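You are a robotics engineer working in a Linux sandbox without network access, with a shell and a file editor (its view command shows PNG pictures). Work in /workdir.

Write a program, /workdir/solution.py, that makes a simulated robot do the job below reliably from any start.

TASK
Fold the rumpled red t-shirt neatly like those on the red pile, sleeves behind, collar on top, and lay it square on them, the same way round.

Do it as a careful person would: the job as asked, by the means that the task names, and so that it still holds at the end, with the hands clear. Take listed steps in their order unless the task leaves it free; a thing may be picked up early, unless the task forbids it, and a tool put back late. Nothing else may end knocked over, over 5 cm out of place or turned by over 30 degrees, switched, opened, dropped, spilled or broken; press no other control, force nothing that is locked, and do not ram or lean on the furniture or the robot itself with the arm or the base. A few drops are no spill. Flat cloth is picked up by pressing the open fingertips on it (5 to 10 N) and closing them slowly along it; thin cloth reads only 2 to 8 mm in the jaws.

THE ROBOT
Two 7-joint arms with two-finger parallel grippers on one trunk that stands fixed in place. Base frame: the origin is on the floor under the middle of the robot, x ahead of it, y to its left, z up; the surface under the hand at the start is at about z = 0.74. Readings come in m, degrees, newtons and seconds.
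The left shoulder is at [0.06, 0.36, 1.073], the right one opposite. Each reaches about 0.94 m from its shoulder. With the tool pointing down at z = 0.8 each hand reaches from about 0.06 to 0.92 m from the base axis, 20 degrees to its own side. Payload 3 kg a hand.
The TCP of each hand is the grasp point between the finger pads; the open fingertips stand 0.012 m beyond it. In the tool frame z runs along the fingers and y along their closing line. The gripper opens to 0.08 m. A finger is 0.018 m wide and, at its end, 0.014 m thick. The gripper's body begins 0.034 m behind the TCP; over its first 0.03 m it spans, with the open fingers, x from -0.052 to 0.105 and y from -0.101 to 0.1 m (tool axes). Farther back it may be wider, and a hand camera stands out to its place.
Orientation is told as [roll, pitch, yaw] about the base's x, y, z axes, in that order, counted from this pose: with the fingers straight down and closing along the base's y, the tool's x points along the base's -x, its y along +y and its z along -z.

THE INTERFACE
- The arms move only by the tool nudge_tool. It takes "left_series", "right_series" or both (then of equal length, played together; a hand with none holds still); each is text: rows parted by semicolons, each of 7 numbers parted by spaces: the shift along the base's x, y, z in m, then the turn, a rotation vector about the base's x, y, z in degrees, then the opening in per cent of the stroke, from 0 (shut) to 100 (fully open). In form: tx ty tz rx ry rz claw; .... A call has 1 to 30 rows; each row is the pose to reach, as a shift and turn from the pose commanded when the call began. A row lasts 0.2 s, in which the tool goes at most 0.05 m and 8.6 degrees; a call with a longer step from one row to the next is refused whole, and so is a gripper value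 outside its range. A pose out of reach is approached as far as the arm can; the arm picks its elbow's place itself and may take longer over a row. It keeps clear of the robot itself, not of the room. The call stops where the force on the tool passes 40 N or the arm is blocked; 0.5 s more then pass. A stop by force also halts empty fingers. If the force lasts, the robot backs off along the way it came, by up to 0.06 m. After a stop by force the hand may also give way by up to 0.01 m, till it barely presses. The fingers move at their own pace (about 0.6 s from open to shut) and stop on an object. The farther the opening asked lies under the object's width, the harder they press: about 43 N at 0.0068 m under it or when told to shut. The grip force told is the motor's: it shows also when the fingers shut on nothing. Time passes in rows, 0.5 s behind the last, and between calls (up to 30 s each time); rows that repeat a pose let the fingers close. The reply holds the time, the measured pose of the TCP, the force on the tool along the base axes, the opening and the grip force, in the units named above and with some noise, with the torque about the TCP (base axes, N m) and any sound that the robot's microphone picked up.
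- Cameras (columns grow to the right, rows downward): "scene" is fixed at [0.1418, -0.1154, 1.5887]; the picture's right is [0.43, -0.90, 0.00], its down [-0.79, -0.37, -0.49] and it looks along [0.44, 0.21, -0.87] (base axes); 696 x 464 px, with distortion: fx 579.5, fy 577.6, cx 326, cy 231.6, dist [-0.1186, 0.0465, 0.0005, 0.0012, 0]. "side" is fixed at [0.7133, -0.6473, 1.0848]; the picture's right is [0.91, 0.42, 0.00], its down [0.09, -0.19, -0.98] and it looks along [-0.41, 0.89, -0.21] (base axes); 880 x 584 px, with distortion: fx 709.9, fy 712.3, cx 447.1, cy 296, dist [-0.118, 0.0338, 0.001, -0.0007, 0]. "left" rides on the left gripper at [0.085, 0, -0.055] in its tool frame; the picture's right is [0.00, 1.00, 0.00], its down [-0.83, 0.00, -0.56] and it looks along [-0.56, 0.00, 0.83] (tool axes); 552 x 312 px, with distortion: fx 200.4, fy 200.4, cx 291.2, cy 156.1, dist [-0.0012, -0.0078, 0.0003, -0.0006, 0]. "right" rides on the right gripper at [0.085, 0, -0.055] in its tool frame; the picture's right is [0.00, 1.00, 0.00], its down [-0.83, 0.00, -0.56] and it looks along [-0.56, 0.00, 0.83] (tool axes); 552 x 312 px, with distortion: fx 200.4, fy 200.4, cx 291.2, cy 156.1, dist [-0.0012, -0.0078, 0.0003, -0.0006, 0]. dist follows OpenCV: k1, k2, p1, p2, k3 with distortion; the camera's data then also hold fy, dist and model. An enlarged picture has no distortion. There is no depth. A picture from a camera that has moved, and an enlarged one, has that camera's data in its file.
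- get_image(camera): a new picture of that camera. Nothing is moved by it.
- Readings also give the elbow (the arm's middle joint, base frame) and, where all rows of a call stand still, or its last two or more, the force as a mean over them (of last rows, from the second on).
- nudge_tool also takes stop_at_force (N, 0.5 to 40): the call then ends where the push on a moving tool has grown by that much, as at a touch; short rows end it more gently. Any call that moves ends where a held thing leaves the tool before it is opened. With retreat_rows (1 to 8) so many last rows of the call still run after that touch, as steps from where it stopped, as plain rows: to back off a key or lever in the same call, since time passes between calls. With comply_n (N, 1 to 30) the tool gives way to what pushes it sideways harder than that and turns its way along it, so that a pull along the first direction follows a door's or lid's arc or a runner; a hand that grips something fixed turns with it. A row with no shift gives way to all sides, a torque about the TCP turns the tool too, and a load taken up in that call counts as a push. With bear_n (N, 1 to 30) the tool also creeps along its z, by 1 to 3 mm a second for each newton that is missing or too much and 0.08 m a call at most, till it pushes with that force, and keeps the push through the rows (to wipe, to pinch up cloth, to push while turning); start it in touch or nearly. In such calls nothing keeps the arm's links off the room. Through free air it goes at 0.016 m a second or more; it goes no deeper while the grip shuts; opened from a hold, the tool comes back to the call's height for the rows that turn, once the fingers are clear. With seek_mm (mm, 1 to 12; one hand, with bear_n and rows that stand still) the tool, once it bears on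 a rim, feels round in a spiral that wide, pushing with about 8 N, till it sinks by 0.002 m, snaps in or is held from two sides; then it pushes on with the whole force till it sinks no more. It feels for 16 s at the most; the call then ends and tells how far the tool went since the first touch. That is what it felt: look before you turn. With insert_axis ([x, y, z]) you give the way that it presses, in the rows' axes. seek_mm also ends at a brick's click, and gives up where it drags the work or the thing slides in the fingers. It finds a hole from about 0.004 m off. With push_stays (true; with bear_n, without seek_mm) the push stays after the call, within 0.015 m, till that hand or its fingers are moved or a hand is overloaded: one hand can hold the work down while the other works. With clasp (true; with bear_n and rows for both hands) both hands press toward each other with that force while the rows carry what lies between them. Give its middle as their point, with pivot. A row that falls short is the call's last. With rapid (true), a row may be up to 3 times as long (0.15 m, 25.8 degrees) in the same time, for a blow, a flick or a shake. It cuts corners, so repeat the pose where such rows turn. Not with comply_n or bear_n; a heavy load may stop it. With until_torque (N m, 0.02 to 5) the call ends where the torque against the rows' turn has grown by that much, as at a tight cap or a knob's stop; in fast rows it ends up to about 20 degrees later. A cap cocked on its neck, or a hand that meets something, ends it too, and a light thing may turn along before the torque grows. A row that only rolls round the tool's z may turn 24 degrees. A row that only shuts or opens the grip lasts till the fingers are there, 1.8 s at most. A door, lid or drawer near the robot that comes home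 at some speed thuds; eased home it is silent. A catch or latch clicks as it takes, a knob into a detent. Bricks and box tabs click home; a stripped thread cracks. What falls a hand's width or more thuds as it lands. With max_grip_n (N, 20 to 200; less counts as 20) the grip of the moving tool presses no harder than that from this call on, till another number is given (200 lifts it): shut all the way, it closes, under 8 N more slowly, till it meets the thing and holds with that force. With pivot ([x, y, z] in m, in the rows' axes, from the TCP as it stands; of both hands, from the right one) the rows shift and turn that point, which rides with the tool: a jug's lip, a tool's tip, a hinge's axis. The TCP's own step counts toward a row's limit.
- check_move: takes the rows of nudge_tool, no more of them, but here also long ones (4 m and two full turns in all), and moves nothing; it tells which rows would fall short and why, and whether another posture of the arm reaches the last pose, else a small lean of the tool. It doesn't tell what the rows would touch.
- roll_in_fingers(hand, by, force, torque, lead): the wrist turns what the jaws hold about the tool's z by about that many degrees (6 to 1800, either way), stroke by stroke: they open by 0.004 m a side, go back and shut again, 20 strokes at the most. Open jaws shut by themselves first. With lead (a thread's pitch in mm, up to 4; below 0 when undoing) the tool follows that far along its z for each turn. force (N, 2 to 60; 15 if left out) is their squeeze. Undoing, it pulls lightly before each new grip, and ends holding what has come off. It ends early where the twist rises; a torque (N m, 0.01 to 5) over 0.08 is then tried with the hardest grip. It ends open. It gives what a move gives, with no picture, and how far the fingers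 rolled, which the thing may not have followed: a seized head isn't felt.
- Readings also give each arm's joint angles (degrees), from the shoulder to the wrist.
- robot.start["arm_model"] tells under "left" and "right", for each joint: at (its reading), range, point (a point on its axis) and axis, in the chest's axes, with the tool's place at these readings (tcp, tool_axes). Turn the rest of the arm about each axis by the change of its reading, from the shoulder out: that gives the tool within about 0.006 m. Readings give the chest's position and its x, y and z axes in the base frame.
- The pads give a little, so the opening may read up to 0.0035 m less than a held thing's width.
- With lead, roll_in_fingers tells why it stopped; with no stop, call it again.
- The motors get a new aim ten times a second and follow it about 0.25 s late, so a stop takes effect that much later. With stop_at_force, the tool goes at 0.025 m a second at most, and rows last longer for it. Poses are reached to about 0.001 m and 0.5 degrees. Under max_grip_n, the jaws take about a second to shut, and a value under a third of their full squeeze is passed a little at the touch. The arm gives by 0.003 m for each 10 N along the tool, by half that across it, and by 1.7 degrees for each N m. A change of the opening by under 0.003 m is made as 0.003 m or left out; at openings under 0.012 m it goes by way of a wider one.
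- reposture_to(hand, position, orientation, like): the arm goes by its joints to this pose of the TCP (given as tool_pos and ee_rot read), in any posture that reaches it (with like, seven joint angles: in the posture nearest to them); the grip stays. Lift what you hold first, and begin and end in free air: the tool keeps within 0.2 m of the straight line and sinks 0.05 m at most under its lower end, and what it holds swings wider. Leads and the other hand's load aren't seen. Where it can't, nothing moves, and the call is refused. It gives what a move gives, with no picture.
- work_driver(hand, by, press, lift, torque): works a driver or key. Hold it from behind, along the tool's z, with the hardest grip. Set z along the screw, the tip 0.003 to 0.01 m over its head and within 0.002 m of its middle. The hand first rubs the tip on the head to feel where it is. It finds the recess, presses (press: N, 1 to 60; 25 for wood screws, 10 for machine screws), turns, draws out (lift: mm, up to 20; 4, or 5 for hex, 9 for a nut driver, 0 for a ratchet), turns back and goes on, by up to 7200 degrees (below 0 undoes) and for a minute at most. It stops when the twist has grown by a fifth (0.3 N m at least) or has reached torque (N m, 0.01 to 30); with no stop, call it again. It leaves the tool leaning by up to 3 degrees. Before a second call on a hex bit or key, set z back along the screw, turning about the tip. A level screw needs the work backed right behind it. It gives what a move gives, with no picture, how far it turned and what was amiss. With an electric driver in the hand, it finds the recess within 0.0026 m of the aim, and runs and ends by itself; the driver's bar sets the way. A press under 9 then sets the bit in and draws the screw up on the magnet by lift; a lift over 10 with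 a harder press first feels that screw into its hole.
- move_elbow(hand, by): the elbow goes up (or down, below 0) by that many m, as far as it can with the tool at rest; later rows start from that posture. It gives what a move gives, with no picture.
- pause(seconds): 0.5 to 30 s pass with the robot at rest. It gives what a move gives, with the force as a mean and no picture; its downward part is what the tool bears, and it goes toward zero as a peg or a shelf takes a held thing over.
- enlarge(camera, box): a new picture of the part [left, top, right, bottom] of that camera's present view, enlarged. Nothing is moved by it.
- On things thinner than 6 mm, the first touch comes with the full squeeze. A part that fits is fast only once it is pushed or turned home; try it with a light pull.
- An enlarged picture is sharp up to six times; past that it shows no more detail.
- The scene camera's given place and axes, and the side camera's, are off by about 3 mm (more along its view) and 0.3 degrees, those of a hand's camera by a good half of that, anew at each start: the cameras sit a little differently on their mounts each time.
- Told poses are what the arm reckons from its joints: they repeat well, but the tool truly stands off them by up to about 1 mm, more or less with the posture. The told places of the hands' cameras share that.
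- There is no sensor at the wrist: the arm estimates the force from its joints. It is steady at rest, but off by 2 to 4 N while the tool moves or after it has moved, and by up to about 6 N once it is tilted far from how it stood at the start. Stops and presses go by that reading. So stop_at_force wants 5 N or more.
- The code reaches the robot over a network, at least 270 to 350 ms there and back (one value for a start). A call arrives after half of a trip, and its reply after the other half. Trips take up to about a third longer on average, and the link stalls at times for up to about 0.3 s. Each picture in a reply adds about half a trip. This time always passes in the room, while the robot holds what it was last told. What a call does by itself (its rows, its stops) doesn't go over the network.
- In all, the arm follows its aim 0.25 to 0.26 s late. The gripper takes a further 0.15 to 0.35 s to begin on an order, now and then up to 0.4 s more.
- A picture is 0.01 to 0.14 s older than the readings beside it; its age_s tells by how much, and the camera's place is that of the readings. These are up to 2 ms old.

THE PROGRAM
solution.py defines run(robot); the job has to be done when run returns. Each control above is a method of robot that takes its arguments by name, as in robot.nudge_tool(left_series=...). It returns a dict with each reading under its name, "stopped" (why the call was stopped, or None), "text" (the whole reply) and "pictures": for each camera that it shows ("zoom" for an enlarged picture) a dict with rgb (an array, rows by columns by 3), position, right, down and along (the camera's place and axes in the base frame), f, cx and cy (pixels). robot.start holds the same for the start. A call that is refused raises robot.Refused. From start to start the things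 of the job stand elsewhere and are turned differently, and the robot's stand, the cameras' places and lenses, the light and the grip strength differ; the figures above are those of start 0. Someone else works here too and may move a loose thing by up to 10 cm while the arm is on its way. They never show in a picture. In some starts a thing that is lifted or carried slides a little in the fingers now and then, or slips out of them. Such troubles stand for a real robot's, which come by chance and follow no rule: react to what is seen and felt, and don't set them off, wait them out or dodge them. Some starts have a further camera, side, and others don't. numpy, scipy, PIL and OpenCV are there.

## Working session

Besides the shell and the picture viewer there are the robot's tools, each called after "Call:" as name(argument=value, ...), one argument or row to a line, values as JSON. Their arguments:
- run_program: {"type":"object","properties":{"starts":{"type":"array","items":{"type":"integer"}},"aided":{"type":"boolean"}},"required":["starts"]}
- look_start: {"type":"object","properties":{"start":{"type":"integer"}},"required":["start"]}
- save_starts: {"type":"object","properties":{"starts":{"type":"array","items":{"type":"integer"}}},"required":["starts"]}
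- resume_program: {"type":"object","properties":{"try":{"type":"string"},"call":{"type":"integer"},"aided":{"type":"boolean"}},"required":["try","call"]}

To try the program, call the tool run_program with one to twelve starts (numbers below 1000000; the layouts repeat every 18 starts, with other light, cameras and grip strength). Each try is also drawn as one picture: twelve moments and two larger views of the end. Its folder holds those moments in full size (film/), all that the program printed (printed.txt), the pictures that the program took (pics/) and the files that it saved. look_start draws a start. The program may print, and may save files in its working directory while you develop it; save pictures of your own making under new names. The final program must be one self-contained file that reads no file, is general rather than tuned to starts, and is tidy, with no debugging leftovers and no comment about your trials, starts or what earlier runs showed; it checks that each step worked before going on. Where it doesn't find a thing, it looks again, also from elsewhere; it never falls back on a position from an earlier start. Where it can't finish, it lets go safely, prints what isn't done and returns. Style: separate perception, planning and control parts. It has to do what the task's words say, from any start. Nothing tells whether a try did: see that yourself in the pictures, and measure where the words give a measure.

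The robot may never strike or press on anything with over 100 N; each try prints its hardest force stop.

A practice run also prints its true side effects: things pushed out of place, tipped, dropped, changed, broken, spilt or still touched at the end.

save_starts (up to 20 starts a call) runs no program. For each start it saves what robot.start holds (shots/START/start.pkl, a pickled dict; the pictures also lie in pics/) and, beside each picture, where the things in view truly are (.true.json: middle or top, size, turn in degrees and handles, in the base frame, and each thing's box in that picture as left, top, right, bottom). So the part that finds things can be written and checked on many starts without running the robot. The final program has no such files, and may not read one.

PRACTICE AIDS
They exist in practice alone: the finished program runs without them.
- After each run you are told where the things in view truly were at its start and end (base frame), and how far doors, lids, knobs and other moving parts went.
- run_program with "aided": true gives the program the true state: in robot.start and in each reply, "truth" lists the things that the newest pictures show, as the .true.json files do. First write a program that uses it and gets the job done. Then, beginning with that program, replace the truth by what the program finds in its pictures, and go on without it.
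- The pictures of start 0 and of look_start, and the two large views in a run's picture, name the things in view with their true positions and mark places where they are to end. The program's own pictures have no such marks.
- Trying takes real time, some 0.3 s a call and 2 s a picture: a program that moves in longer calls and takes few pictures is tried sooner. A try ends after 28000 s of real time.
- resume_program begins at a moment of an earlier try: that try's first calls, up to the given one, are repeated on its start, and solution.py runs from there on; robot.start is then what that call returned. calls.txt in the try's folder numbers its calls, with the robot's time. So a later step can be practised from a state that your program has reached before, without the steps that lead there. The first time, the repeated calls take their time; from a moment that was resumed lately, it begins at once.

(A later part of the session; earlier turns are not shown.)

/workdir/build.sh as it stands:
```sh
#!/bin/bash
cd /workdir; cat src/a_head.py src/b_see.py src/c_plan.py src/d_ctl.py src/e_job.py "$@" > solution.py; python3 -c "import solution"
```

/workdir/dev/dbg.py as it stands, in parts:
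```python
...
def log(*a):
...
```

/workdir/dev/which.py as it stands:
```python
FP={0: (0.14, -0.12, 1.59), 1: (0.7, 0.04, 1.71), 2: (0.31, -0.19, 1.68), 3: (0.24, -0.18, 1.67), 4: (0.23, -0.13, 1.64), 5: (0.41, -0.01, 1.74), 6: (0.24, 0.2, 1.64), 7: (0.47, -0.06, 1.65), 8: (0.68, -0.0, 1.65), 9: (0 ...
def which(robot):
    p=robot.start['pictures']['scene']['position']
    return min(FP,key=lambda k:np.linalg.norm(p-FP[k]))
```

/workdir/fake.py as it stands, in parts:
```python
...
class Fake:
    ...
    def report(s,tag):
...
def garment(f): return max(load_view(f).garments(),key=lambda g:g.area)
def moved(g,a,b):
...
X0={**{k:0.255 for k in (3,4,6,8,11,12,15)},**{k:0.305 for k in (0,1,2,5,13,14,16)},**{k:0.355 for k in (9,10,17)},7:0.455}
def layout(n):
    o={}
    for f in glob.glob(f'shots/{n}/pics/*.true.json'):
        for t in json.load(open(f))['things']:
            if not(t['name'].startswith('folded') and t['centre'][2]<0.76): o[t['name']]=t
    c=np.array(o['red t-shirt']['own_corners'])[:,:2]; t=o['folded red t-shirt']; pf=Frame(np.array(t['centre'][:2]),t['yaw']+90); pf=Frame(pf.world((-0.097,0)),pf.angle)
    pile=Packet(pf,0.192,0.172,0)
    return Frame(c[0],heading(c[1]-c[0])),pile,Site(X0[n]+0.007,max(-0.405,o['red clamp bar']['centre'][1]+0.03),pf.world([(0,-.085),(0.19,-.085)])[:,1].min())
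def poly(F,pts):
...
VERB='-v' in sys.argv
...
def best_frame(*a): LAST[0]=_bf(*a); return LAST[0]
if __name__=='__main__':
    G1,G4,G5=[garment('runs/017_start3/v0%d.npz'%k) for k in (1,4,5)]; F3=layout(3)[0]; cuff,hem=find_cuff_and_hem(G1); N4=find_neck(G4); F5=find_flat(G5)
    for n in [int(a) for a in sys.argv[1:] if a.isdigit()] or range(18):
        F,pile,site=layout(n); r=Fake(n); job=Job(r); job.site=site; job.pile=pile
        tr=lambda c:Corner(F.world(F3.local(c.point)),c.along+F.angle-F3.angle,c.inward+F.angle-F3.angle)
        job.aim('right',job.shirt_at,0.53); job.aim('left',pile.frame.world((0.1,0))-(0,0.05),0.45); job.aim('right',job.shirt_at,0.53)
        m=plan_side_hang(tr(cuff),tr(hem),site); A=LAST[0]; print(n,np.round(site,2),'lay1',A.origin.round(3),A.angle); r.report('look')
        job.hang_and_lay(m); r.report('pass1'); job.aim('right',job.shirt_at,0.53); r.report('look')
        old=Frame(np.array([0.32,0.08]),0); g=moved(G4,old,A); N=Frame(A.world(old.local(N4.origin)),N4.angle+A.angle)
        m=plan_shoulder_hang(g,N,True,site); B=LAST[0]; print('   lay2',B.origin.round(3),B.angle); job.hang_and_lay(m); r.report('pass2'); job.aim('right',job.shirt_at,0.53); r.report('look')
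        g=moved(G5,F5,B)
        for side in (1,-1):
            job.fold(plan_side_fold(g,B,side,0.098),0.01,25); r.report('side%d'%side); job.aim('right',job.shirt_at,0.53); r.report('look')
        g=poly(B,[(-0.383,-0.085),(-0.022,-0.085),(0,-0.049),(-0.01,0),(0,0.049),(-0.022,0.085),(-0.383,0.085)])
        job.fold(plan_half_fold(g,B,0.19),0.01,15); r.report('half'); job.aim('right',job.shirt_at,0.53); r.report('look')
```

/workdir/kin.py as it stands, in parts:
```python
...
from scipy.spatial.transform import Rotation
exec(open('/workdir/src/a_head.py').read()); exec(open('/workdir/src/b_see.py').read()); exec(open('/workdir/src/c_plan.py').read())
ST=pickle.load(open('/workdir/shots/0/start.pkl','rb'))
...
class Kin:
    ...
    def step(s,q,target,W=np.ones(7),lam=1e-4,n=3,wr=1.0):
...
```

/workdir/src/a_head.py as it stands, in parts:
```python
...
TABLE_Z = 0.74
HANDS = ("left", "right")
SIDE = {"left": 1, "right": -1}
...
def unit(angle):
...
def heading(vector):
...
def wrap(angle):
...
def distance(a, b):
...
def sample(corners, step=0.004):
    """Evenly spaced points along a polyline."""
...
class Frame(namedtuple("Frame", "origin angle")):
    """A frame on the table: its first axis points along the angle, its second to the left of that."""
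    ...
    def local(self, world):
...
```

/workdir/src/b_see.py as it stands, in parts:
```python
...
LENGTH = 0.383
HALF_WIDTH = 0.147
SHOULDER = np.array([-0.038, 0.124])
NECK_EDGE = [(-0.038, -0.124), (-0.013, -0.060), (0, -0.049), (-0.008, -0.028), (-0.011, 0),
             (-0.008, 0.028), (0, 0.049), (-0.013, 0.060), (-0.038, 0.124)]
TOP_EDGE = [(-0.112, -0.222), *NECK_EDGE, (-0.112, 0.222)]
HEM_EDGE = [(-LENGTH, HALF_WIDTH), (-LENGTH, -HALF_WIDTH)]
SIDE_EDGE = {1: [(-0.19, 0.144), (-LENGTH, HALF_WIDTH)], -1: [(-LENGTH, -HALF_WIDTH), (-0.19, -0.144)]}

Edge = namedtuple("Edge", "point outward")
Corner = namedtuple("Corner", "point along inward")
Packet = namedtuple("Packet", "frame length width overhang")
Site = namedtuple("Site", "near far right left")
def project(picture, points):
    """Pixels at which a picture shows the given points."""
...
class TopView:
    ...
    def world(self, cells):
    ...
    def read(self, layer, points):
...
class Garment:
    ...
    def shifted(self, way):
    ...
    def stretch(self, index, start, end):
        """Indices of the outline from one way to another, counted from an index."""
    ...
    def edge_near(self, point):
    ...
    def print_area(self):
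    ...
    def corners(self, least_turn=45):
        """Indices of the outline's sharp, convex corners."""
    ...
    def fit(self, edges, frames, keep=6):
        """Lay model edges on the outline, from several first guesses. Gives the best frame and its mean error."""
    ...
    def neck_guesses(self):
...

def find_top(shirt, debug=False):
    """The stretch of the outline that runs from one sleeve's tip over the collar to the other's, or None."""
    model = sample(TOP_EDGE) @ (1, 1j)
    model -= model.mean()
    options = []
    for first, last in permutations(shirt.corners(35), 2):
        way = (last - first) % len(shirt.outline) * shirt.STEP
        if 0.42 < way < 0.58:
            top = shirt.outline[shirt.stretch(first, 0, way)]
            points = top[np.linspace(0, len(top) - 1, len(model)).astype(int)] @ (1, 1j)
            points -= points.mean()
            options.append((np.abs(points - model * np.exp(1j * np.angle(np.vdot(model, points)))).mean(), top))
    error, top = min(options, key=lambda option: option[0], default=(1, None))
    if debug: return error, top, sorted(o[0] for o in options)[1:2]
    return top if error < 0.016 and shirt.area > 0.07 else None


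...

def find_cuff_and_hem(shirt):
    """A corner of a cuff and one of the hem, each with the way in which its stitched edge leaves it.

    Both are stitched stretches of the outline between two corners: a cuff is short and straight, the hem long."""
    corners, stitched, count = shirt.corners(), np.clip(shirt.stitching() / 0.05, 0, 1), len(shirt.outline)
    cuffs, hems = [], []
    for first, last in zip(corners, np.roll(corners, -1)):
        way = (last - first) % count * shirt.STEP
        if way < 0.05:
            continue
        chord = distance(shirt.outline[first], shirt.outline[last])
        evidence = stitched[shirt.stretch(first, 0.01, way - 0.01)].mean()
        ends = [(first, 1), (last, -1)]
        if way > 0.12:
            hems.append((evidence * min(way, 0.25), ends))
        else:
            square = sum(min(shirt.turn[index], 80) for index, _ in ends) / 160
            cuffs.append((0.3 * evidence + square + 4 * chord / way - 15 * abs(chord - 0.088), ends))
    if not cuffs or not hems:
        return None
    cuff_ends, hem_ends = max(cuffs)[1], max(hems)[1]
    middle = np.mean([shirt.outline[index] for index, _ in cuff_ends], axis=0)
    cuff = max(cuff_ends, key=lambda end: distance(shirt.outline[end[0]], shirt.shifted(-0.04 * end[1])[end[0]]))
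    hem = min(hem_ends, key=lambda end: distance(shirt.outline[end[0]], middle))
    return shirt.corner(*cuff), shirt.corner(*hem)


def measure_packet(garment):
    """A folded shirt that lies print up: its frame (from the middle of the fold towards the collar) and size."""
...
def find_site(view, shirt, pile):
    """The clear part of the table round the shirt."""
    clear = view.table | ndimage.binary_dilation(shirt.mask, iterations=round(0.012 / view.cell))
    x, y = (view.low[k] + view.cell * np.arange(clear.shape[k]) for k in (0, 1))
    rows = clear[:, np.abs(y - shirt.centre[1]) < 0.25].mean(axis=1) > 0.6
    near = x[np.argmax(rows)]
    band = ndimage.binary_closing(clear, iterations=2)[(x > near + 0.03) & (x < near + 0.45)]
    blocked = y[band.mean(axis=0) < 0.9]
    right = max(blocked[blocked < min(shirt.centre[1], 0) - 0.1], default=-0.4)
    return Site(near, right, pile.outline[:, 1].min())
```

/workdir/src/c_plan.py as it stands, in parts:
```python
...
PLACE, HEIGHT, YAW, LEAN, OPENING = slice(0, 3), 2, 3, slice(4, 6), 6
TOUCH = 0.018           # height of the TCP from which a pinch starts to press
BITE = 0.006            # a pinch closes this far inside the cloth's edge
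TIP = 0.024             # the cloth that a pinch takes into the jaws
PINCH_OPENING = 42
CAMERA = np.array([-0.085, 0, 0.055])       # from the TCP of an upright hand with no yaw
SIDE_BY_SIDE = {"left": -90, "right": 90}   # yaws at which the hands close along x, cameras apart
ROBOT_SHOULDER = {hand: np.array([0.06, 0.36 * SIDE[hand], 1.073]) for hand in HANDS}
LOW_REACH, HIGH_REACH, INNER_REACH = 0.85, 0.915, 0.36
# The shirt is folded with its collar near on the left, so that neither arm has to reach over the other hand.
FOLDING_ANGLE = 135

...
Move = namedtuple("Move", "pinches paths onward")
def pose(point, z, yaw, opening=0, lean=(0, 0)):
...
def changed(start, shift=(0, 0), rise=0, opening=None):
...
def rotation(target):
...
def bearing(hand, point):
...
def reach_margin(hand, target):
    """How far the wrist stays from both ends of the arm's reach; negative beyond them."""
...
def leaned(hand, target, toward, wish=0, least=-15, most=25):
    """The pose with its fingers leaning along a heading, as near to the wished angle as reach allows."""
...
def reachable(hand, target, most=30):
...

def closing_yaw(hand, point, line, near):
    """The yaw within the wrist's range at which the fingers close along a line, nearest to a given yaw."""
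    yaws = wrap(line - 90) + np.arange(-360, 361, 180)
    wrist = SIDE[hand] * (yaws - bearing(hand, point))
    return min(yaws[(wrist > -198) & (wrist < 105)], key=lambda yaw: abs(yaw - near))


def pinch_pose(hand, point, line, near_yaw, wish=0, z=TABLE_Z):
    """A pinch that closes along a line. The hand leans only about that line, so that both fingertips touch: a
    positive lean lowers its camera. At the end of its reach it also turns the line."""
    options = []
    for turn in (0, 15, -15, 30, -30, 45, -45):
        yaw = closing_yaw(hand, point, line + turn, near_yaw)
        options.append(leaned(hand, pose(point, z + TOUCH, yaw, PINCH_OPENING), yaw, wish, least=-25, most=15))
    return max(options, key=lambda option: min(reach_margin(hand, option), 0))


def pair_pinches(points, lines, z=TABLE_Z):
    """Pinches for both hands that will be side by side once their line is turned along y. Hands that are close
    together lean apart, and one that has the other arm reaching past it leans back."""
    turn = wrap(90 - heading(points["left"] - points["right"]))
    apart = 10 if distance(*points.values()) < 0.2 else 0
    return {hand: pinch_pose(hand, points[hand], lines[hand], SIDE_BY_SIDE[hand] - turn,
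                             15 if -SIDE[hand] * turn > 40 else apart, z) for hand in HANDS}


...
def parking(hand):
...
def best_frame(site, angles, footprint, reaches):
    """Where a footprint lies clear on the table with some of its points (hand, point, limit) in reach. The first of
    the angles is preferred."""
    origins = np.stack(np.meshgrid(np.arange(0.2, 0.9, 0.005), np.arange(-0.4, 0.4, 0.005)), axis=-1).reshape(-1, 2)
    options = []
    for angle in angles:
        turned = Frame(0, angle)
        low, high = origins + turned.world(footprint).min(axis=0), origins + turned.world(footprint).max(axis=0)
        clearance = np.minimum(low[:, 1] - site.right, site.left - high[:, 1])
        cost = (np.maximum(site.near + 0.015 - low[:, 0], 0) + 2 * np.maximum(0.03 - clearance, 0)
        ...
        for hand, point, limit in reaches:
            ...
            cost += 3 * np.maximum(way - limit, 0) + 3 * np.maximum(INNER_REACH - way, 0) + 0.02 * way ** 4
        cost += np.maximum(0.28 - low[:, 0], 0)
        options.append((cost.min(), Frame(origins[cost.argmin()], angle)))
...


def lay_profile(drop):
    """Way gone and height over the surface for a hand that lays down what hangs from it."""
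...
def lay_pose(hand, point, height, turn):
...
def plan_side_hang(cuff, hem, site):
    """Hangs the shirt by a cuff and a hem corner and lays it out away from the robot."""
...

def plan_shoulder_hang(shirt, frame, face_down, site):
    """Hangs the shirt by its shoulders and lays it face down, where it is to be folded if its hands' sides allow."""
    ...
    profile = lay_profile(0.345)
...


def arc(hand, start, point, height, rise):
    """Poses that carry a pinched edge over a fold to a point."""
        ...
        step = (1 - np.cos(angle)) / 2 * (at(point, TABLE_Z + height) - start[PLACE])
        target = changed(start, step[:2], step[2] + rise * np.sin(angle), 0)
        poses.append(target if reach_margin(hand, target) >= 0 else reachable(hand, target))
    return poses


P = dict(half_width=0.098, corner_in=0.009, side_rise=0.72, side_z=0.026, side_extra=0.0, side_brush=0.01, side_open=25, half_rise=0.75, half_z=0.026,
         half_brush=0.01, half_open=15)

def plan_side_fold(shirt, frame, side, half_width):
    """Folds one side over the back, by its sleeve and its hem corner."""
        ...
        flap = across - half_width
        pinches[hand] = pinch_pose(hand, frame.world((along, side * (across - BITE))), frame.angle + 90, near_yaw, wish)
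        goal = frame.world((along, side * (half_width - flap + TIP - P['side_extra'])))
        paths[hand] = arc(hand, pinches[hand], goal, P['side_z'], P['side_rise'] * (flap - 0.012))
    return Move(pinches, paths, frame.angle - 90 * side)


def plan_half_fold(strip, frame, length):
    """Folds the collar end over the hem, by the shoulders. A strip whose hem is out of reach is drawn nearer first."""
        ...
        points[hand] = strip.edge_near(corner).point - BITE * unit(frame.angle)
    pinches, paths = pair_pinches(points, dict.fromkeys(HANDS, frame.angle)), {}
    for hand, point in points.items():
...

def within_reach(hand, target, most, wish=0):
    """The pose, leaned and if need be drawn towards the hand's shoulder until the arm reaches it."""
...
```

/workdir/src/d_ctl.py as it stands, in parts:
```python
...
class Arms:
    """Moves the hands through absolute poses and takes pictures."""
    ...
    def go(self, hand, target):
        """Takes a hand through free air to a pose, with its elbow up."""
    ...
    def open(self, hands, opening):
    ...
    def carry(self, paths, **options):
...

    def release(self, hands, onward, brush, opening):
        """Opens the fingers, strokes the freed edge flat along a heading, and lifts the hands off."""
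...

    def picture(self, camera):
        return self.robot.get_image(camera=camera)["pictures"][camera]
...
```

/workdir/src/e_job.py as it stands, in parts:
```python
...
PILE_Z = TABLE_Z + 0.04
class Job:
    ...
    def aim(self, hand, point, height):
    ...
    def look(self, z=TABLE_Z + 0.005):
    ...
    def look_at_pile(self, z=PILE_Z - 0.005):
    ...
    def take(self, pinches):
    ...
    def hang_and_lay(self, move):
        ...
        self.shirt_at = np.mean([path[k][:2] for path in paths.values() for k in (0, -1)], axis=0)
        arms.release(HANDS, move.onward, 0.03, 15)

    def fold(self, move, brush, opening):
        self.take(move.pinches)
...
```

```bash
cd /workdir && cp -r src src_026 && python3 - <<'E'
s=open('src/b_see.py').read()
a=s.index('def find_top'); b=s.index('def find_cuff_and_hem')
s=s[:a]+'''def find_body(shirt, half_width):
    """A shirt that lies straight at its full length, with its sides out or folded in to a width, or None."""
    def edges(folded):
        out = {side: half_width if side in folded else HALF_WIDTH for side in (1, -1)}
        return [[point for point in NECK_EDGE if -out[-1] < point[1] < out[1]],
                [(-LENGTH, out[1] - 0.015), (-LENGTH, 0.015 - out[-1])],
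                *([(-0.19, side * out[side]), (-0.37, side * out[side])][::side] for side in (1, -1))]

    models = [()] if shirt.area > 0.103 else [(1,), (-1,)] if shirt.area > 0.079 else [(1, -1)]
    frame, error, folded = min(((*shirt.fit(edges(folded), shirt.neck_guesses()), folded) for folded in models),
                               key=lambda option: option[1])
    if error > 0.0055:
        return None
    if len(folded) == 1:
        frame, _ = shirt.fit([edge for k, edge in enumerate(edges(folded)) if k != (2 if folded == (1,) else 3)], [frame])
    across = frame.local(shirt.outline)[:, 1]
    return Body(frame, folded, {side: (side * across).max() for side in (1, -1)})


def find_top(shirt):
    """The index and length of the stretch of outline from one sleeve's tip over the collar to the other's, or None."""
    model = sample(TOP_EDGE) @ (1, 1j)
    model -= model.mean()
    options = []
    for first, last in permutations(shirt.corners(35), 2):
        way = (last - first) % len(shirt.outline) * shirt.STEP
        if 0.42 < way < 0.58:
            top = shirt.outline[shirt.stretch(first, 0, way)] @ (1, 1j)
            top = top[np.linspace(0, len(top) - 1, len(model)).astype(int)]
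            top -= top.mean()
            options.append((np.abs(top - model * np.exp(1j * np.angle(np.vdot(model, top)))).mean(), first, way))
    return min(options)[1:] if options and min(options)[0] < 0.0165 and shirt.area > 0.079 else None


def find_shoulders(shirt, body):
    """The edges by which the shirt hangs well, just beyond the seams of its sleeves, by side; or None."""
    if body:
        return {side: shirt.edge_near(body.frame.world(hanger() * (1, side))) for side in (1, -1)}
    top = find_top(shirt)
    if top is None:
        return None
    first, way = top
    inset = distance(hanger(), TOP_EDGE[-1])
    return {-1: shirt.edge_near(shirt.shifted(inset)[first]), 1: shirt.edge_near(shirt.shifted(way - inset)[first])}


def hanger():
    return np.array(TOP_EDGE[-1]) + P['inset'] * unit(heading(SHOULDER - TOP_EDGE[-1]))


'''+s[b:]
s=s.replace('''SIDE_EDGE = {1: [(-0.19, 0.144), (-LENGTH, HALF_WIDTH)], -1: [(-LENGTH, -HALF_WIDTH), (-0.19, -0.144)]}
''','').replace('''HEM_EDGE = [(-LENGTH, HALF_WIDTH), (-LENGTH, -HALF_WIDTH)]
''','').replace('HALF_WIDTH = 0.147','HALF_WIDTH = 0.145')
s=s.replace('''Packet = namedtuple''','''Body = namedtuple("Body", "frame folded reach")
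Packet = namedtuple''',1)
s=s.replace('''    near = x[np.argmax(rows)]
''','''    near, far = x[rows][[0, -1]]
''').replace('return Site(near, right,','return Site(near, far, right,')
open('src/b_see.py','w').write(s)

s=open('src/c_plan.py').read()
s=s.replace('''def pinch_pose(hand, point, line, near_yaw, wish=0, z=TABLE_Z):
    """A pinch that closes along a line. The hand leans only about that line, so that both fingertips touch: a
    positive lean lowers its camera. At the end of its reach it also turns the line."""
    options = []
    for turn in (0, 15, -15, 30, -30, 45, -45):
        yaw = closing_yaw(hand, point, line + turn, near_yaw)
        options.append(leaned(hand, pose(point, z + TOUCH, yaw, PINCH_OPENING), yaw, wish, least=-25, most=15))
    return max(options, key=lambda option: min(reach_margin(hand, option), 0))


def pair_pinches(points, lines, z=TABLE_Z):''','''def pinch_pose(hand, point, inward, near_yaw, wish=0, thickness=0):
    """A pinch that closes along a heading, with the inner fingertip on cloth of some thickness and the outer one on
    the table. Beyond that the hand leans only about the closing line: a positive lean lowers its camera. At the end
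    of its reach it also turns the line."""
    options = []
    for turn in (0, 15, -15, 30, -30, 45, -45):
        yaw = closing_yaw(hand, point, inward + turn, near_yaw)
        upright = pose(point, TABLE_Z + TOUCH + thickness, yaw, PINCH_OPENING)
        options.append(leaned(hand, upright, yaw, wish, least=-25, most=15))
        options[-1][LEAN] += np.degrees(thickness / FINGER_SPAN) * unit(inward + turn)
    return max(options, key=lambda option: min(reach_margin(hand, option), 0))


def pair_pinches(points, lines, thickness=0):''')
s=s.replace("15 if -SIDE[hand] * turn > 40 else apart, z)","15 if -SIDE[hand] * turn > 40 else apart, thickness)")
s=s.replace("PINCH_OPENING = 42\n","PINCH_OPENING = 42\nFINGER_SPAN = 0.048     # between the fingertips' middles at that opening\n")
a=s.index('def plan_shoulder_hang'); b=s.index('def arc(')
s=s[:a]+'''def plan_shoulder_hang(shoulders, face_down, site):
    """Hangs the shirt by its shoulders and lays it face down, where it is to be folded if its hands' sides allow."""
    angle = heading(shoulders[1].point - shoulders[-1].point) - 90
    toward_robot = abs(wrap(angle - (180 if face_down else 0))) < 110
    left_side = -1 if toward_robot == face_down else 1
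    edges = {hand: shoulders[left_side * SIDE[hand]] for hand in HANDS}
    points = {hand: edge.point - BITE * unit(edge.outward) for hand, edge in edges.items()}
    pinches = pair_pinches(points, {hand: angle + 180 + np.clip(wrap(edge.outward - angle), -45, 45)
                                    for hand, edge in edges.items()})
    across = min(distance(*points.values()) / 2 + 0.008, hanger()[1] + P['stretch'])
    profile = lay_profile(LENGTH + hanger()[0])
    ways = -LENGTH - 0.022, -LENGTH - 0.022 + profile[-1][0]
    footprint = [(along, side * out) for side in (1, -1) for along, out in [*TOP_EDGE[-4:], (-LENGTH, HALF_WIDTH)]]
    goal = best_frame(site, FOLDING_ANGLES, footprint,
                      [("left", (-LENGTH, -across), HIGH_REACH), ("right", (-LENGTH + 0.05, -HALF_WIDTH), LOW_REACH),
                       ("left", (-0.12, 0.2), LOW_REACH), ("right", (ways[1], across), LOW_REACH)])
    first, sense = (ways[0], 1) if toward_robot else (0.01, -1)
    paths = {hand: [lay_pose(hand, goal.world((first + sense * way, -SIDE[hand] * across)), height, goal.angle - 180)
                    for way, height in profile] for hand in HANDS}
    return Move(pinches, paths, goal.angle + 180 * (not toward_robot))


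'''+s[b:]
s=s.replace("FOLDING_ANGLE = 135","FOLDING_ANGLES = 135, 142, 149")
a=s.index('P = dict('); b=s.index('def plan_side_fold')
s=s[:a]+'''P = dict(inset=0.10, stretch=0.0, corner_in=0.009, side_rise=0.72, side_z=0.026, side_extra=0.006, half_rise=0.75,
         half_z=0.026, lead=136, slack=0.012, run_up=0.3, thick=0.009, hitch_in=0.014)


'''+s[b:]
s=s.replace("pinch_pose(hand, frame.world((along, side * (across - BITE))), frame.angle + 90, near_yaw, wish)","pinch_pose(hand, frame.world((along, side * (across - BITE))), frame.angle - 90 * side,\n                                   near_yaw, wish)")
s=s.replace("pair_pinches(points, dict.fromkeys(HANDS, frame.angle)), {}","pair_pinches(points, dict.fromkeys(HANDS, frame.angle + 180), 0.004), {}")
a=s.index('def within_reach')
s=s[:a]+'''# A packet drawn by a corner follows like a trailer, with its axle this far behind the hand.
TRAILER = 0.17
# The axle's way still to go, the hand's height over the table, and how much nearer that brings the hand to the axle.
# The hand is highest where the packet's far half climbs the pile, which it would otherwise push along.
CLIMB = np.array([(0, 0.15, 0.05), (0.04, 0.145, 0.047), (0.085, 0.12, 0.035), (0.14, 0.085, 0.018),
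                  (0.225, 0.075, 0.015), (0.30, 0.035, 0)])


def plan_transfer(packet, pile, site):
    """Draws the packet onto the pile by the left corner of its fold, on a curve that ends as straight as there is
    room for."""
    corner = np.array((BITE, packet.width / 2 - P['hitch_in']))
    pinch = pinch_pose("left", packet.frame.world(corner), packet.frame.angle, packet.frame.angle + 90,
                       thickness=P['thick'])
    course = pile.frame.angle + P['lead']
    end = pile.frame.world(corner + ((pile.length - packet.length) / 2 + P['slack'], 0))
    first, last = pinch[:2] - TRAILER * unit(packet.frame.angle + P['lead']), end - TRAILER * unit(course)

    def holding(point, height, direction):
        yaw = min(pinch[YAW] + wrap(direction - P['lead'] - packet.frame.angle), bearing("left", point) + 105)
        return reachable("left", pose(point, TABLE_Z + height, yaw))

    share = np.linspace(0, 1, 31)[:, None]
    for run_up in np.arange(min(P['run_up'], 0.6 * distance(first, last)), 0.03, -0.02):
        bend = last - run_up * unit(course)
        track = (1 - share) ** 2 * first + 2 * share * (1 - share) * bend + share ** 2 * last
        directions = heading(((1 - share) * (bend - first) + share * (last - bend)).T)
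        to_go = np.r_[np.cumsum(np.linalg.norm(np.diff(track[::-1], axis=0), axis=1))[::-1], 0]
        heights, nearer = (np.interp(to_go, CLIMB[:, 0], CLIMB[:, k]) for k in (1, 2))
        path = [holding(axle + (TRAILER - near) * unit(direction), height, direction)
                for axle, near, height, direction in zip(track, nearer, heights, directions)][2:]
        if all(reach_margin("left", step) >= 0 and step[0] < site.far - 0.13 for step in path):
            break
    path += [holding(end - back * unit(course), height, course) for back, height in ((0.02, 0.11), (0, 0.07))]
    return Move({"left": pinch}, {"left": [changed(pinch, opening=0), *path]}, pile.frame.angle + 180)
'''
open('src/c_plan.py','w').write(s)

s=open('src/d_ctl.py').read()
a=s.index('    def release('); b=s.index('    def picture(')
s=s[:a]+'''    def release(self, hands, onward, stroke):
        """Opens the hands, each about its inner finger, strokes the freed edge flat along a heading, and lifts off."""
        opened = {hand: changed(self.pose(hand), 0.0004 * RELEASE_OPENING * unit(onward), opening=RELEASE_OPENING)
                  for hand in hands}
        paths = {hand: [in_reach(hand, changed(start, way * unit(onward), rise))
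                        for way, rise in ((0, 0), (0, 0), (stroke, 0), (stroke, 0.09))] for hand, start in opened.items()}
        self.move(paths, way=0.02)

'''+s[b:]
open('src/d_ctl.py','w').write(s)
s=open('src/c_plan.py').read()
s=s.replace("PINCH_OPENING = 42\n","PINCH_OPENING, RELEASE_OPENING = 42, 45\n")
s=s.replace('''def closing_yaw(''','''def in_reach(hand, target):
    return target if reach_margin(hand, target) >= 0 else reachable(hand, target)


def closing_yaw(''',1)
s=s.replace('''        target = changed(start, step[:2], step[2] + rise * np.sin(angle), 0)
        poses.append(target if reach_margin(hand, target) >= 0 else reachable(hand, target))
''','''        poses.append(in_reach(hand, changed(start, step[:2], step[2] + rise * np.sin(angle), 0)))
''')
open('src/c_plan.py','w').write(s)

s=open('src/e_job.py').read()
s=s.replace("arms.release(HANDS, move.onward, 0.03, 15)","arms.release(HANDS, move.onward, 0.025)")
a=s.index('    def fold(')
s=s[:a]+'''    def fold(self, move):
        self.take(move.pinches)
        self.arms.carry(move.paths, way=0.03)
        self.arms.release(HANDS, move.onward, 0.005)

    def transfer(self, packet):
        self.pile = self.look_at_pile()
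        move = plan_transfer(packet, self.pile, self.site)
        self.take(move.pinches)
        self.arms.carry(move.paths, way=0.02)
        self.arms.release(["left"], move.onward, 0)
        self.look_at_pile(PILE_Z + 0.012)

    def advance(self):
        """Looks at the shirt and takes it one step further. Tells whether it lies on the pile."""
        shirt = self.look()
        half_width = self.pile.width / 2 + 0.007
        face_down = shirt.print_area() < 0.0002
        packet = measure_packet(shirt) if shirt.area < 0.045 else None
        if packet:
            self.transfer(packet)
            return True
        body = find_body(shirt, half_width - 0.004)
        if body and face_down and abs(wrap(body.frame.angle - FOLDING_ANGLES[1])) < 20:
            out = [side for side in (1, -1) if side not in body.folded]
            if not out:
                self.fold(plan_half_fold(shirt, body.frame, LENGTH / 2))
                self.shirt_at = body.frame.world((-0.75 * LENGTH, 0))
                return False
            if body.folded or min(body.reach.values()) > 0.175:
                self.fold(plan_side_fold(shirt, body.frame, out[0], half_width))
                return False
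        shoulders = find_shoulders(shirt, body)
        if shoulders:
            self.hang_and_lay(plan_shoulder_hang(shoulders, face_down, self.site))
        else:
            self.hang_and_lay(plan_side_hang(*find_cuff_and_hem(shirt), self.site))
        return False

    def let_go(self):
        self.arms.open(HANDS, 60)
        self.arms.move({hand: [in_reach(hand, changed(self.arms.pose(hand), rise=0.08))] for hand in HANDS})

    def run(self):
        self.look()
        self.pile = self.look_at_pile()
        for _ in range(10):
            try:
                if self.advance():
                    break
            except Trouble as trouble:
                print(trouble)
                self.let_go()
        self.arms.go("left", parking("left"))


def run(robot):
    Job(robot).run()
'''
open('src/e_job.py','w').write(s)

s=open('fake.py').read()
s=s.replace("Site(X0[n]+0.007,","Site(X0[n]+0.007,X0[n]+0.7,")
a=s.index("if __name__")
s=s[:a]+'''if __name__=='__main__':
    G1,G4,G5=garment('runs/017_start3/v01.npz'),garment('runs/017_start3/v04.npz'),garment('runs/020_start4/v06.npz'); F3=layout(3)[0]; cuff,hem=find_cuff_and_hem(G1); F5=find_body(G5,0.09).frame
    for n in [int(a) for a in sys.argv[1:] if a.isdigit()] or range(18):
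        F,pile,site=layout(n); r=Fake(n); job=Job(r); job.site=site; job.pile=pile; job.look_at_pile=lambda *a:(job.aim('left',pile.frame.world((0.1,0))-(0,0.05),0.45),pile)[1]
        tr=lambda c:Corner(F.world(F3.local(c.point)),c.along+F.angle-F3.angle,c.inward+F.angle-F3.angle)
        job.aim('right',job.shirt_at,0.53); job.look_at_pile(); job.aim('right',job.shirt_at,0.53)
        m=plan_side_hang(tr(cuff),tr(hem),site); A=LAST[0]; r.report('look')
        job.hang_and_lay(m); r.report('pass1'); job.aim('right',job.shirt_at,0.53); r.report('look')
        old=Frame(np.array([0.32,0.08]),0); g=moved(G4,old,A)
        m=plan_shoulder_hang(find_shoulders(g,None),True,site); B=LAST[0]; print(n,np.round(site,2),'lay1',A.origin.round(3),A.angle,'lay2',B.origin.round(3),B.angle); job.hang_and_lay(m); r.report('pass2'); job.aim('right',job.shirt_at,0.53); r.report('look')
        g=poly(B,[(-0.383,-0.145),(-0.158,-0.145),(-0.18,-0.168),*TOP_EDGE,(-0.18,0.168),(-0.158,0.145),(-0.383,0.145)])
        for side in (1,-1):
            job.fold(plan_side_fold(g,B,side,0.092)); r.report('side%d'%side); job.aim('right',job.shirt_at,0.53); r.report('look')
        g=poly(B,[(-0.383,-0.088),(-0.022,-0.088),(0,-0.049),(-0.01,0),(0,0.049),(-0.022,0.088),(-0.383,0.088)])
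        m=plan_half_fold(g,B,0.19); job.fold(m); r.report('half'); job.aim('right',job.shirt_at,0.53); r.report('look')
        draw=distance(m.paths['left'][0][:2],m.pinches['left'][:2])
        pk=Packet(Frame(B.world((-0.19+draw,0)),B.angle-180),0.19,0.177,0); job.transfer(pk); r.report('transfer')
        if VERB: print(np.round(plan_transfer(pk,pile,site).paths['left'],2)[::4,:6])
'''
open('fake.py','w').write(s)
E
time python3 fake.py
```

```text
0 [ 0.31  1.   -0.4   0.18] lay1 [ 0.36 -0.06] 20 lay2 [0.405 0.035] 135
1 [ 0.31  1.   -0.4   0.27] lay1 [ 0.36  -0.025] 20 lay2 [0.405 0.12 ] 135
2 [ 0.31  1.   -0.4   0.17] lay1 [ 0.36  -0.075] 20 lay2 [0.405 0.03 ] 135
3 [ 0.26  0.96 -0.4   0.3 ] lay1 [ 0.315 -0.025] 20 lay2 [0.36 0.15] 135
  !half    gap 0.179 FH ey 0.37 ty 0.43 err 0.000 lim 20 l4 low 0.019
4 [ 0.26  0.96 -0.37  0.22] lay1 [ 0.315 -0.025] 20 lay2 [0.36  0.075] 135
5 [ 0.31  1.   -0.4   0.24] lay1 [ 0.36  -0.025] 20 lay2 [0.405 0.09 ] 135
6 [ 0.26  0.96 -0.4   0.23] lay1 [ 0.315 -0.025] 20 lay2 [0.36 0.08] 135
  !pass1   gap 0.215 HH ey 0.37 ty 0.43 err 0.000 lim 23 l2 low 0.011
7 [ 0.46  1.16 -0.4   0.29] lay1 [ 0.415 -0.05 ] 20 lay2 [0.475 0.035] 149
  !side1   gap 0.180 WF ey 0.38 ty 0.43 err 0.000 lim 34 l4 low 0.024
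  !side-1  gap 0.141 HF ey 0.37 ty 0.43 err 0.000 lim 25 r2 low 0.024
  !look    gap 0.141 HF ey 0.38 ty 0.43 err 0.000 lim 34 l4 low 0.122
8 [ 0.26  0.96 -0.4   0.18] lay1 [ 0.315 -0.06 ] 20 lay2 [0.36 0.05] 135
  !half    gap 0.176 HH ey 0.37 ty 0.43 err 0.017 lim -7 r6 low 0.023
  !look    gap 0.187 HH ey 0.37 ty 0.43 err 0.000 lim -7 r6 low 0.099
  !pass1   gap 0.223 HH ey 0.37 ty 0.43 err 0.000 lim 26 r2 low 0.012
9 [ 0.36  1.06 -0.32  0.31] lay1 [ 0.41 -0.03] 20 lay2 [0.455 0.16 ] 135
  !pass1   gap 0.215 HH ey 0.37 ty 0.43 err 0.000 lim 27 r2 low 0.012
10 [ 0.36  1.06 -0.4   0.3 ] lay1 [ 0.41 -0.03] 20 lay2 [0.455 0.15 ] 135
11 [ 0.26  0.96 -0.4   0.26] lay1 [ 0.315 -0.025] 20 lay2 [0.36 0.11] 135
12 [ 0.26  0.96 -0.37  0.33] lay1 [ 0.315 -0.025] 20 lay2 [0.36 0.17] 135
  !half    gap 0.176 FH ey 0.37 ty 0.43 err 0.000 lim 19 l4 low 0.019
13 [ 0.31  1.   -0.4   0.27] lay1 [ 0.36  -0.025] 20 lay2 [0.405 0.115] 135
14 [ 0.31  1.   -0.4   0.24] lay1 [ 0.36  -0.025] 20 lay2 [0.405 0.09 ] 135
15 [ 0.26  0.96 -0.4   0.21] lay1 [ 0.315 -0.035] 20 lay2 [0.36  0.055] 135
  !half    gap 0.187 HH ey 0.37 ty 0.43 err 0.004 lim -8 r6 low 0.019
  !look    gap 0.187 HH ey 0.37 ty 0.43 err 0.000 lim -8 r6 low 0.098
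  !transfer gap 0.369 WH ey 0.40 ty 0.48 err 0.000 lim 4 l4 low 0.042
16 [ 0.31  1.   -0.4   0.11] lay1 [ 0.36 -0.13] 20 lay2 [0.405 0.   ] 135
  !pass1   gap 0.214 HH ey 0.37 ty 0.43 err 0.000 lim 25 l2 low 0.011
17 [ 0.36  1.06 -0.4   0.19] lay1 [ 0.41 -0.05] 20 lay2 [0.455 0.04 ] 135
real	1m31.169s
user	1m25.240s
sys	0m0.301s
```

```bash
cd /workdir && python3 - <<'E'
s=open('src/c_plan.py').read()
s=s.replace("cost += np.maximum(0.28 - low[:, 0], 0)","cost += np.maximum(0.315 - low[:, 0], 0)")
s=s.replace('''def plan_side_fold(''','''def give_room(left, right):
    """The left hand's pose, leaned away from the right forearm where that reaches closely past it."""
    aside = unit(bearing("right", right) + 90)
    wrist = left[PLACE] + rotation(left).apply([0, 0, 0.25]) - ROBOT_SHOULDER["right"]
    lean = np.clip(np.degrees((0.19 - wrist[:2] @ aside) / 0.25), 0, 18)
    return pose(left, left[HEIGHT], left[YAW], left[OPENING], left[LEAN] - lean * aside)


def plan_side_fold(''')
s=s.replace('''    return Move(pinches, paths, frame.angle - 90 * side)''','''    paths["left"] = [give_room(left, right) for left, right in zip(paths["left"], paths["right"])]
    return Move(pinches, paths, frame.angle - 90 * side)''')
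open('src/c_plan.py','w').write(s)
E
cat > dev/x27.py <<'E'

def truth(arms,pile,tag):
    r=arms.robot.get_image(camera='left'); out=[]
    for t in r['truth'] if isinstance(r['truth'],list) else r['truth']['things']:
        L=lambda p:np.round(pile.frame.local(np.array(p)[...,:2])-(0.094,0),3).tolist()
        if t['name'].startswith('folded'): out.append('%s z%.3f %.0f'%(L(t['centre']),t['centre'][2],t['yaw']))
        elif t['name']=='red t-shirt': out.append('shirt %s top %.3f %s'%(L(t['centre']),t['top_z'],L(t['corners'])))
    print(tag,' | '.join(sorted(out)))
def run(robot):
    job=Job(robot); arms=job.arms; arms.yaw={'left':-90,'right':90}; job.pile_at=np.array([0.554,0.352]); job.site=Site(0.262,0.955,-0.4,0.23); job.shirt_at=np.array([0.57,-0.1])
    pk=measure_packet(job.look()); job.transfer(pk); truth(arms,job.pile,'end')
E
./build.sh dev/dbg.py dev/x27.py; python3 fake.py 7 8 15 12 9
```

```text
  !pass1   gap 0.215 HH ey 0.37 ty 0.43 err 0.000 lim 23 l2 low 0.011
7 [ 0.46  1.16 -0.4   0.29] lay1 [ 0.415 -0.05 ] 20 lay2 [0.475 0.035] 149
  !side1   gap 0.180 WF ey 0.38 ty 0.43 err 0.000 lim 34 l4 low 0.024
  !side-1  gap 0.149 HF ey 0.37 ty 0.43 err 0.000 lim 25 r2 low 0.021
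  !look    gap 0.152 HF ey 0.37 ty 0.43 err 0.000 lim 34 l4 low 0.111
8 [ 0.26  0.96 -0.4   0.18] lay1 [ 0.35 -0.06] 20 lay2 [0.395 0.04 ] 135
15 [ 0.26  0.96 -0.4   0.21] lay1 [ 0.35  -0.035] 20 lay2 [0.395 0.055] 135
  !transfer gap 0.387 WH ey 0.40 ty 0.48 err 0.000 lim 4 l4 low 0.042
12 [ 0.26  0.96 -0.37  0.33] lay1 [ 0.35  -0.025] 20 lay2 [0.395 0.17 ] 135
  !half    gap 0.182 FH ey 0.37 ty 0.43 err 0.000 lim 25 l4 low 0.019
  !pass1   gap 0.223 HH ey 0.37 ty 0.43 err 0.000 lim 26 r2 low 0.012
9 [ 0.36  1.06 -0.32  0.31] lay1 [ 0.41 -0.03] 20 lay2 [0.455 0.16 ] 135
```

Call:
resume_program(
  try="020_start6",
  call=90,
  aided=true,
)

```text
start 6: the program ran to its end; ended at 239 s after 23 calls; force stops 0; side effects: none; picture: runs/027_start6/film.png
truly, at the start (base frame, m): red t-shirt middle [0.509, -0.001, 0.756], its own corners (two of the hem, then the upper outer ends) [[0.451, -0.068, 0.742], [0.639, -0.089, 0.752], [0.593, 0.006, 0.749], [0.503, 0.111, 0.741]], the middle of its top edge [0.602, -0.022, 0.747], 37% lying open; folded red t-shirt middle [0.554, 0.352, 0.77], turned -59.0 degrees; folded red t-shirt middle [0.554, 0.358, 0.75], turned -61.0 degrees; red clamp bar middle [0.472, -0.447, 0.758], turned 0.0 degrees; bar rest middle [0.472, -0.475, 0.746], turned -90.0 degrees; cork strip middle [0.472, -0.503, 0.755], turned 0.0 degrees
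truly, at the end (base frame, m): red t-shirt middle [0.539, 0.349, 0.793], its own corners (two of the hem, then the upper outer ends) [[0.603, 0.414, 0.791], [0.645, 0.349, 0.788], [0.552, 0.337, 0.791], [0.512, 0.404, 0.79]], the middle of its top edge [0.611, 0.395, 0.787], 29% lying open; folded red t-shirt middle [0.53, 0.357, 0.77], turned -57.0 degrees; folded red t-shirt middle [0.553, 0.358, 0.75], turned -61.0 degrees; red clamp bar middle [0.472, -0.447, 0.758], turned 0.0 degrees; bar rest middle [0.472, -0.475, 0.746], turned -90.0 degrees; cork strip middle [0.472, -0.503, 0.755], turned 0.0 degrees
end [-0.016, 0.014] z0.770 -57 | [0.004, 0.003] z0.750 -61 | shirt [-0.012, 0.002] top 0.824 [[-0.097, 0.091], [-0.093, -0.09], [0.083, -0.087], [0.082, 0.089]]
```

```bash
cd /workdir; cut -c1-170 runs/027_start6/log.txt | tail -32; python3 vv.py 3 1.8 027_start6
```

```text
    r 0.570 -0.092 1.195 | 90 0 -15 | F -1 0 -2 | gap 79.5 | el 0.16 -0.29 1.38 | q 48 8 -17 90 -11 90 -58
[open/aim] t=191.7 real=752 
    r 0.570 -0.092 1.195 | 90 -0 -15 | F -1 0 -1 | gap 79.5 | el 0.16 -0.29 1.38 | q 48 8 -17 90 -10 90 -58
> detail 1 G((0.565 -0.098) a0.034 p38.1)
> measure_packet P[F[(0.499 -0.035) -43.4] 0.1918 0.1877 0.0030]
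[go] t=196.0 real=761 
    r 0.420 -0.320 1.160 | 90 0 -0 | F -1 0 -1 | gap 79.5 | el -0.06 -0.38 1.38 | q 7 -36 -0 140 -0 76 -83
[go] t=198.0 real=763 
    l 0.552 0.308 1.115 | -90 -0 15 | F 0 -1 -0 | gap 11.8 | el 0.09 0.34 1.40 | q -4 -10 14 123 -13 70 -75
[open/aim] t=200.1 real=767 
    l 0.552 0.308 1.115 | -90 0 15 | F 0 -1 -0 | gap 79.9 | el 0.09 0.34 1.40 | q -4 -10 14 123 -13 70 -75
> detail 2 G((0.549 0.352) a0.030 p41.0)
> measure_packet P[F[(0.470 0.305) 30.7] 0.1892 0.1696 0.0012]
> plan_transfer M[{l:(0.558 0.019 0.767 46.602 7.806 -7.381 42.000)} {l:l[(0.558 0.019 0.767 46.602 7.806 -7.381 0.000) (0.707 0.042 0.775 8.045 0.000 -0.000 0.000) (0.72
[go] t=205.8 real=776 
    l 0.558 0.019 0.857 | 47 8 -8 | F 1 0 2 | gap 79.9 | el 0.21 0.21 1.32 | q 50 25 -14 123 20 22 66
[open/pinch] t=207.9 real=778 
    l 0.558 0.019 0.857 | 47 8 -8 | F 1 0 2 | gap 34.0 | el 0.21 0.21 1.32 | q 50 25 -14 123 20 22 66
[pinch/take] t=209.3 real=782 
    l 0.558 0.019 0.768 | 47 8 -7 | F -2 -0 -0 | gap 34.0 | el 0.25 0.19 1.27 | q 45 37 -8 119 24 14 62
[pinch/take] t=211.6 real=803 
    l 0.560 0.017 0.762 | 47 8 -7 | F -1 1 6 | gap 5.2 | el 0.25 0.19 1.27 | q 44 38 -8 119 25 14 62
[transfer] t=227.2 real=1020 
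    l 0.443 0.383 0.807 | 109 -0 0 | F 2 -0 1 | gap 4.4 | el 0.19 0.32 1.37 | q 34 12 -32 157 24 14 88
[release/transfer] t=229.8 real=1052 
    l 0.428 0.374 0.896 | 109 -0 0 | F 1 -1 -0 | gap 36.3 | el 0.08 0.41 1.40 | q 33 -14 -39 161 -18 30 119
[go] t=235.3 real=1058 
    l 0.549 0.295 1.115 | -90 -0 15 | F 0 0 -1 | gap 36.3 | el 0.09 0.34 1.40 | q -6 -10 17 123 -13 70 -74
[open/aim] t=237.5 real=1060 
    l 0.548 0.295 1.115 | -90 0 15 | F 1 0 -0 | gap 79.9 | el 0.09 0.34 1.40 | q -6 -10 17 123 -13 70 -74
> detail 3 G((0.538 0.352) a0.034 p27.8)
> measure_packet P[F[(0.460 0.301) 33.4] 0.1962 0.1825 0.0029]
(553, 1572, 3)
```

View /workdir/view/a.png

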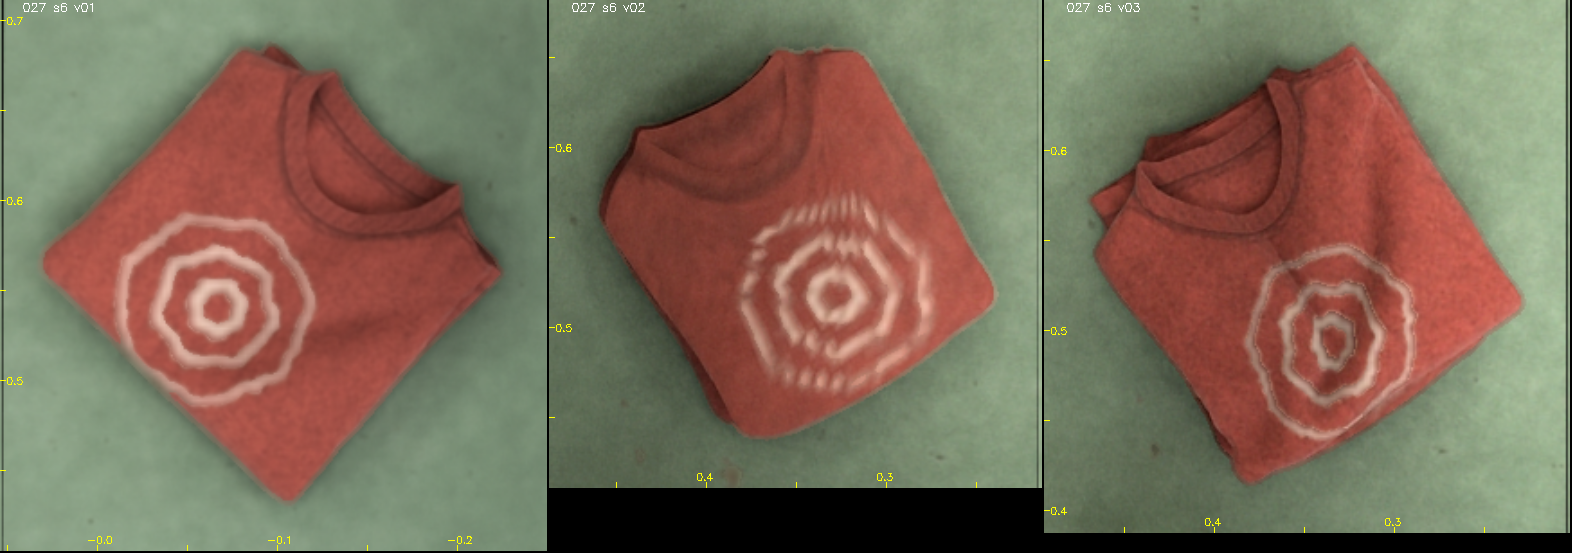

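```bash
cd /workdir && cat >> dev/dbg.py <<'E'
_close=Arms.close_up
def _lclose(s,camera,picture,points):
    pixels, size = project(picture, points), np.array(picture["rgb"].shape[1::-1])
    low, high = np.clip(pixels.min(axis=0), 0, size - 20), np.clip(pixels.max(axis=0), 20, size)
    r=s.robot.enlarge(camera=camera, box=[int(k) for k in (*low, *high)])
    if r.get('truth'):
        T=r['truth'] if isinstance(r['truth'],list) else r['truth']['things']
        log('> truth',' | '.join(sorted('%s %s %s'%(t['name'][:3],t['centre'],t.get('top_z',t.get('yaw'))) for t in T if 'shirt' in t['name'])))
    return r["pictures"]["zoom"]
Arms.close_up=_lclose
E
sed -i 's/self.arms.carry(move.paths, way=0.02)/self.arms.carry(move.paths, way=P["drag"])/' src/e_job.py; sed -i 's/hitch_in=0.014)/hitch_in=0.014, drag=0.02)/' src/c_plan.py
cat > dev/x28.py <<'E'

L=[0,2,3,4,5,7,9,11,12,13,16,17]
def run(robot):
    k=L.index(which(robot)); P.update(inset=(0.115,0.095,0.075)[k%3],drag=(0.02,0.009)[k%2]); log('> P',P['inset'],P['drag']); Job(robot).run()
E
./build.sh dev/dbg.py dev/which.py dev/x28.py
```

```text
(no output)
```

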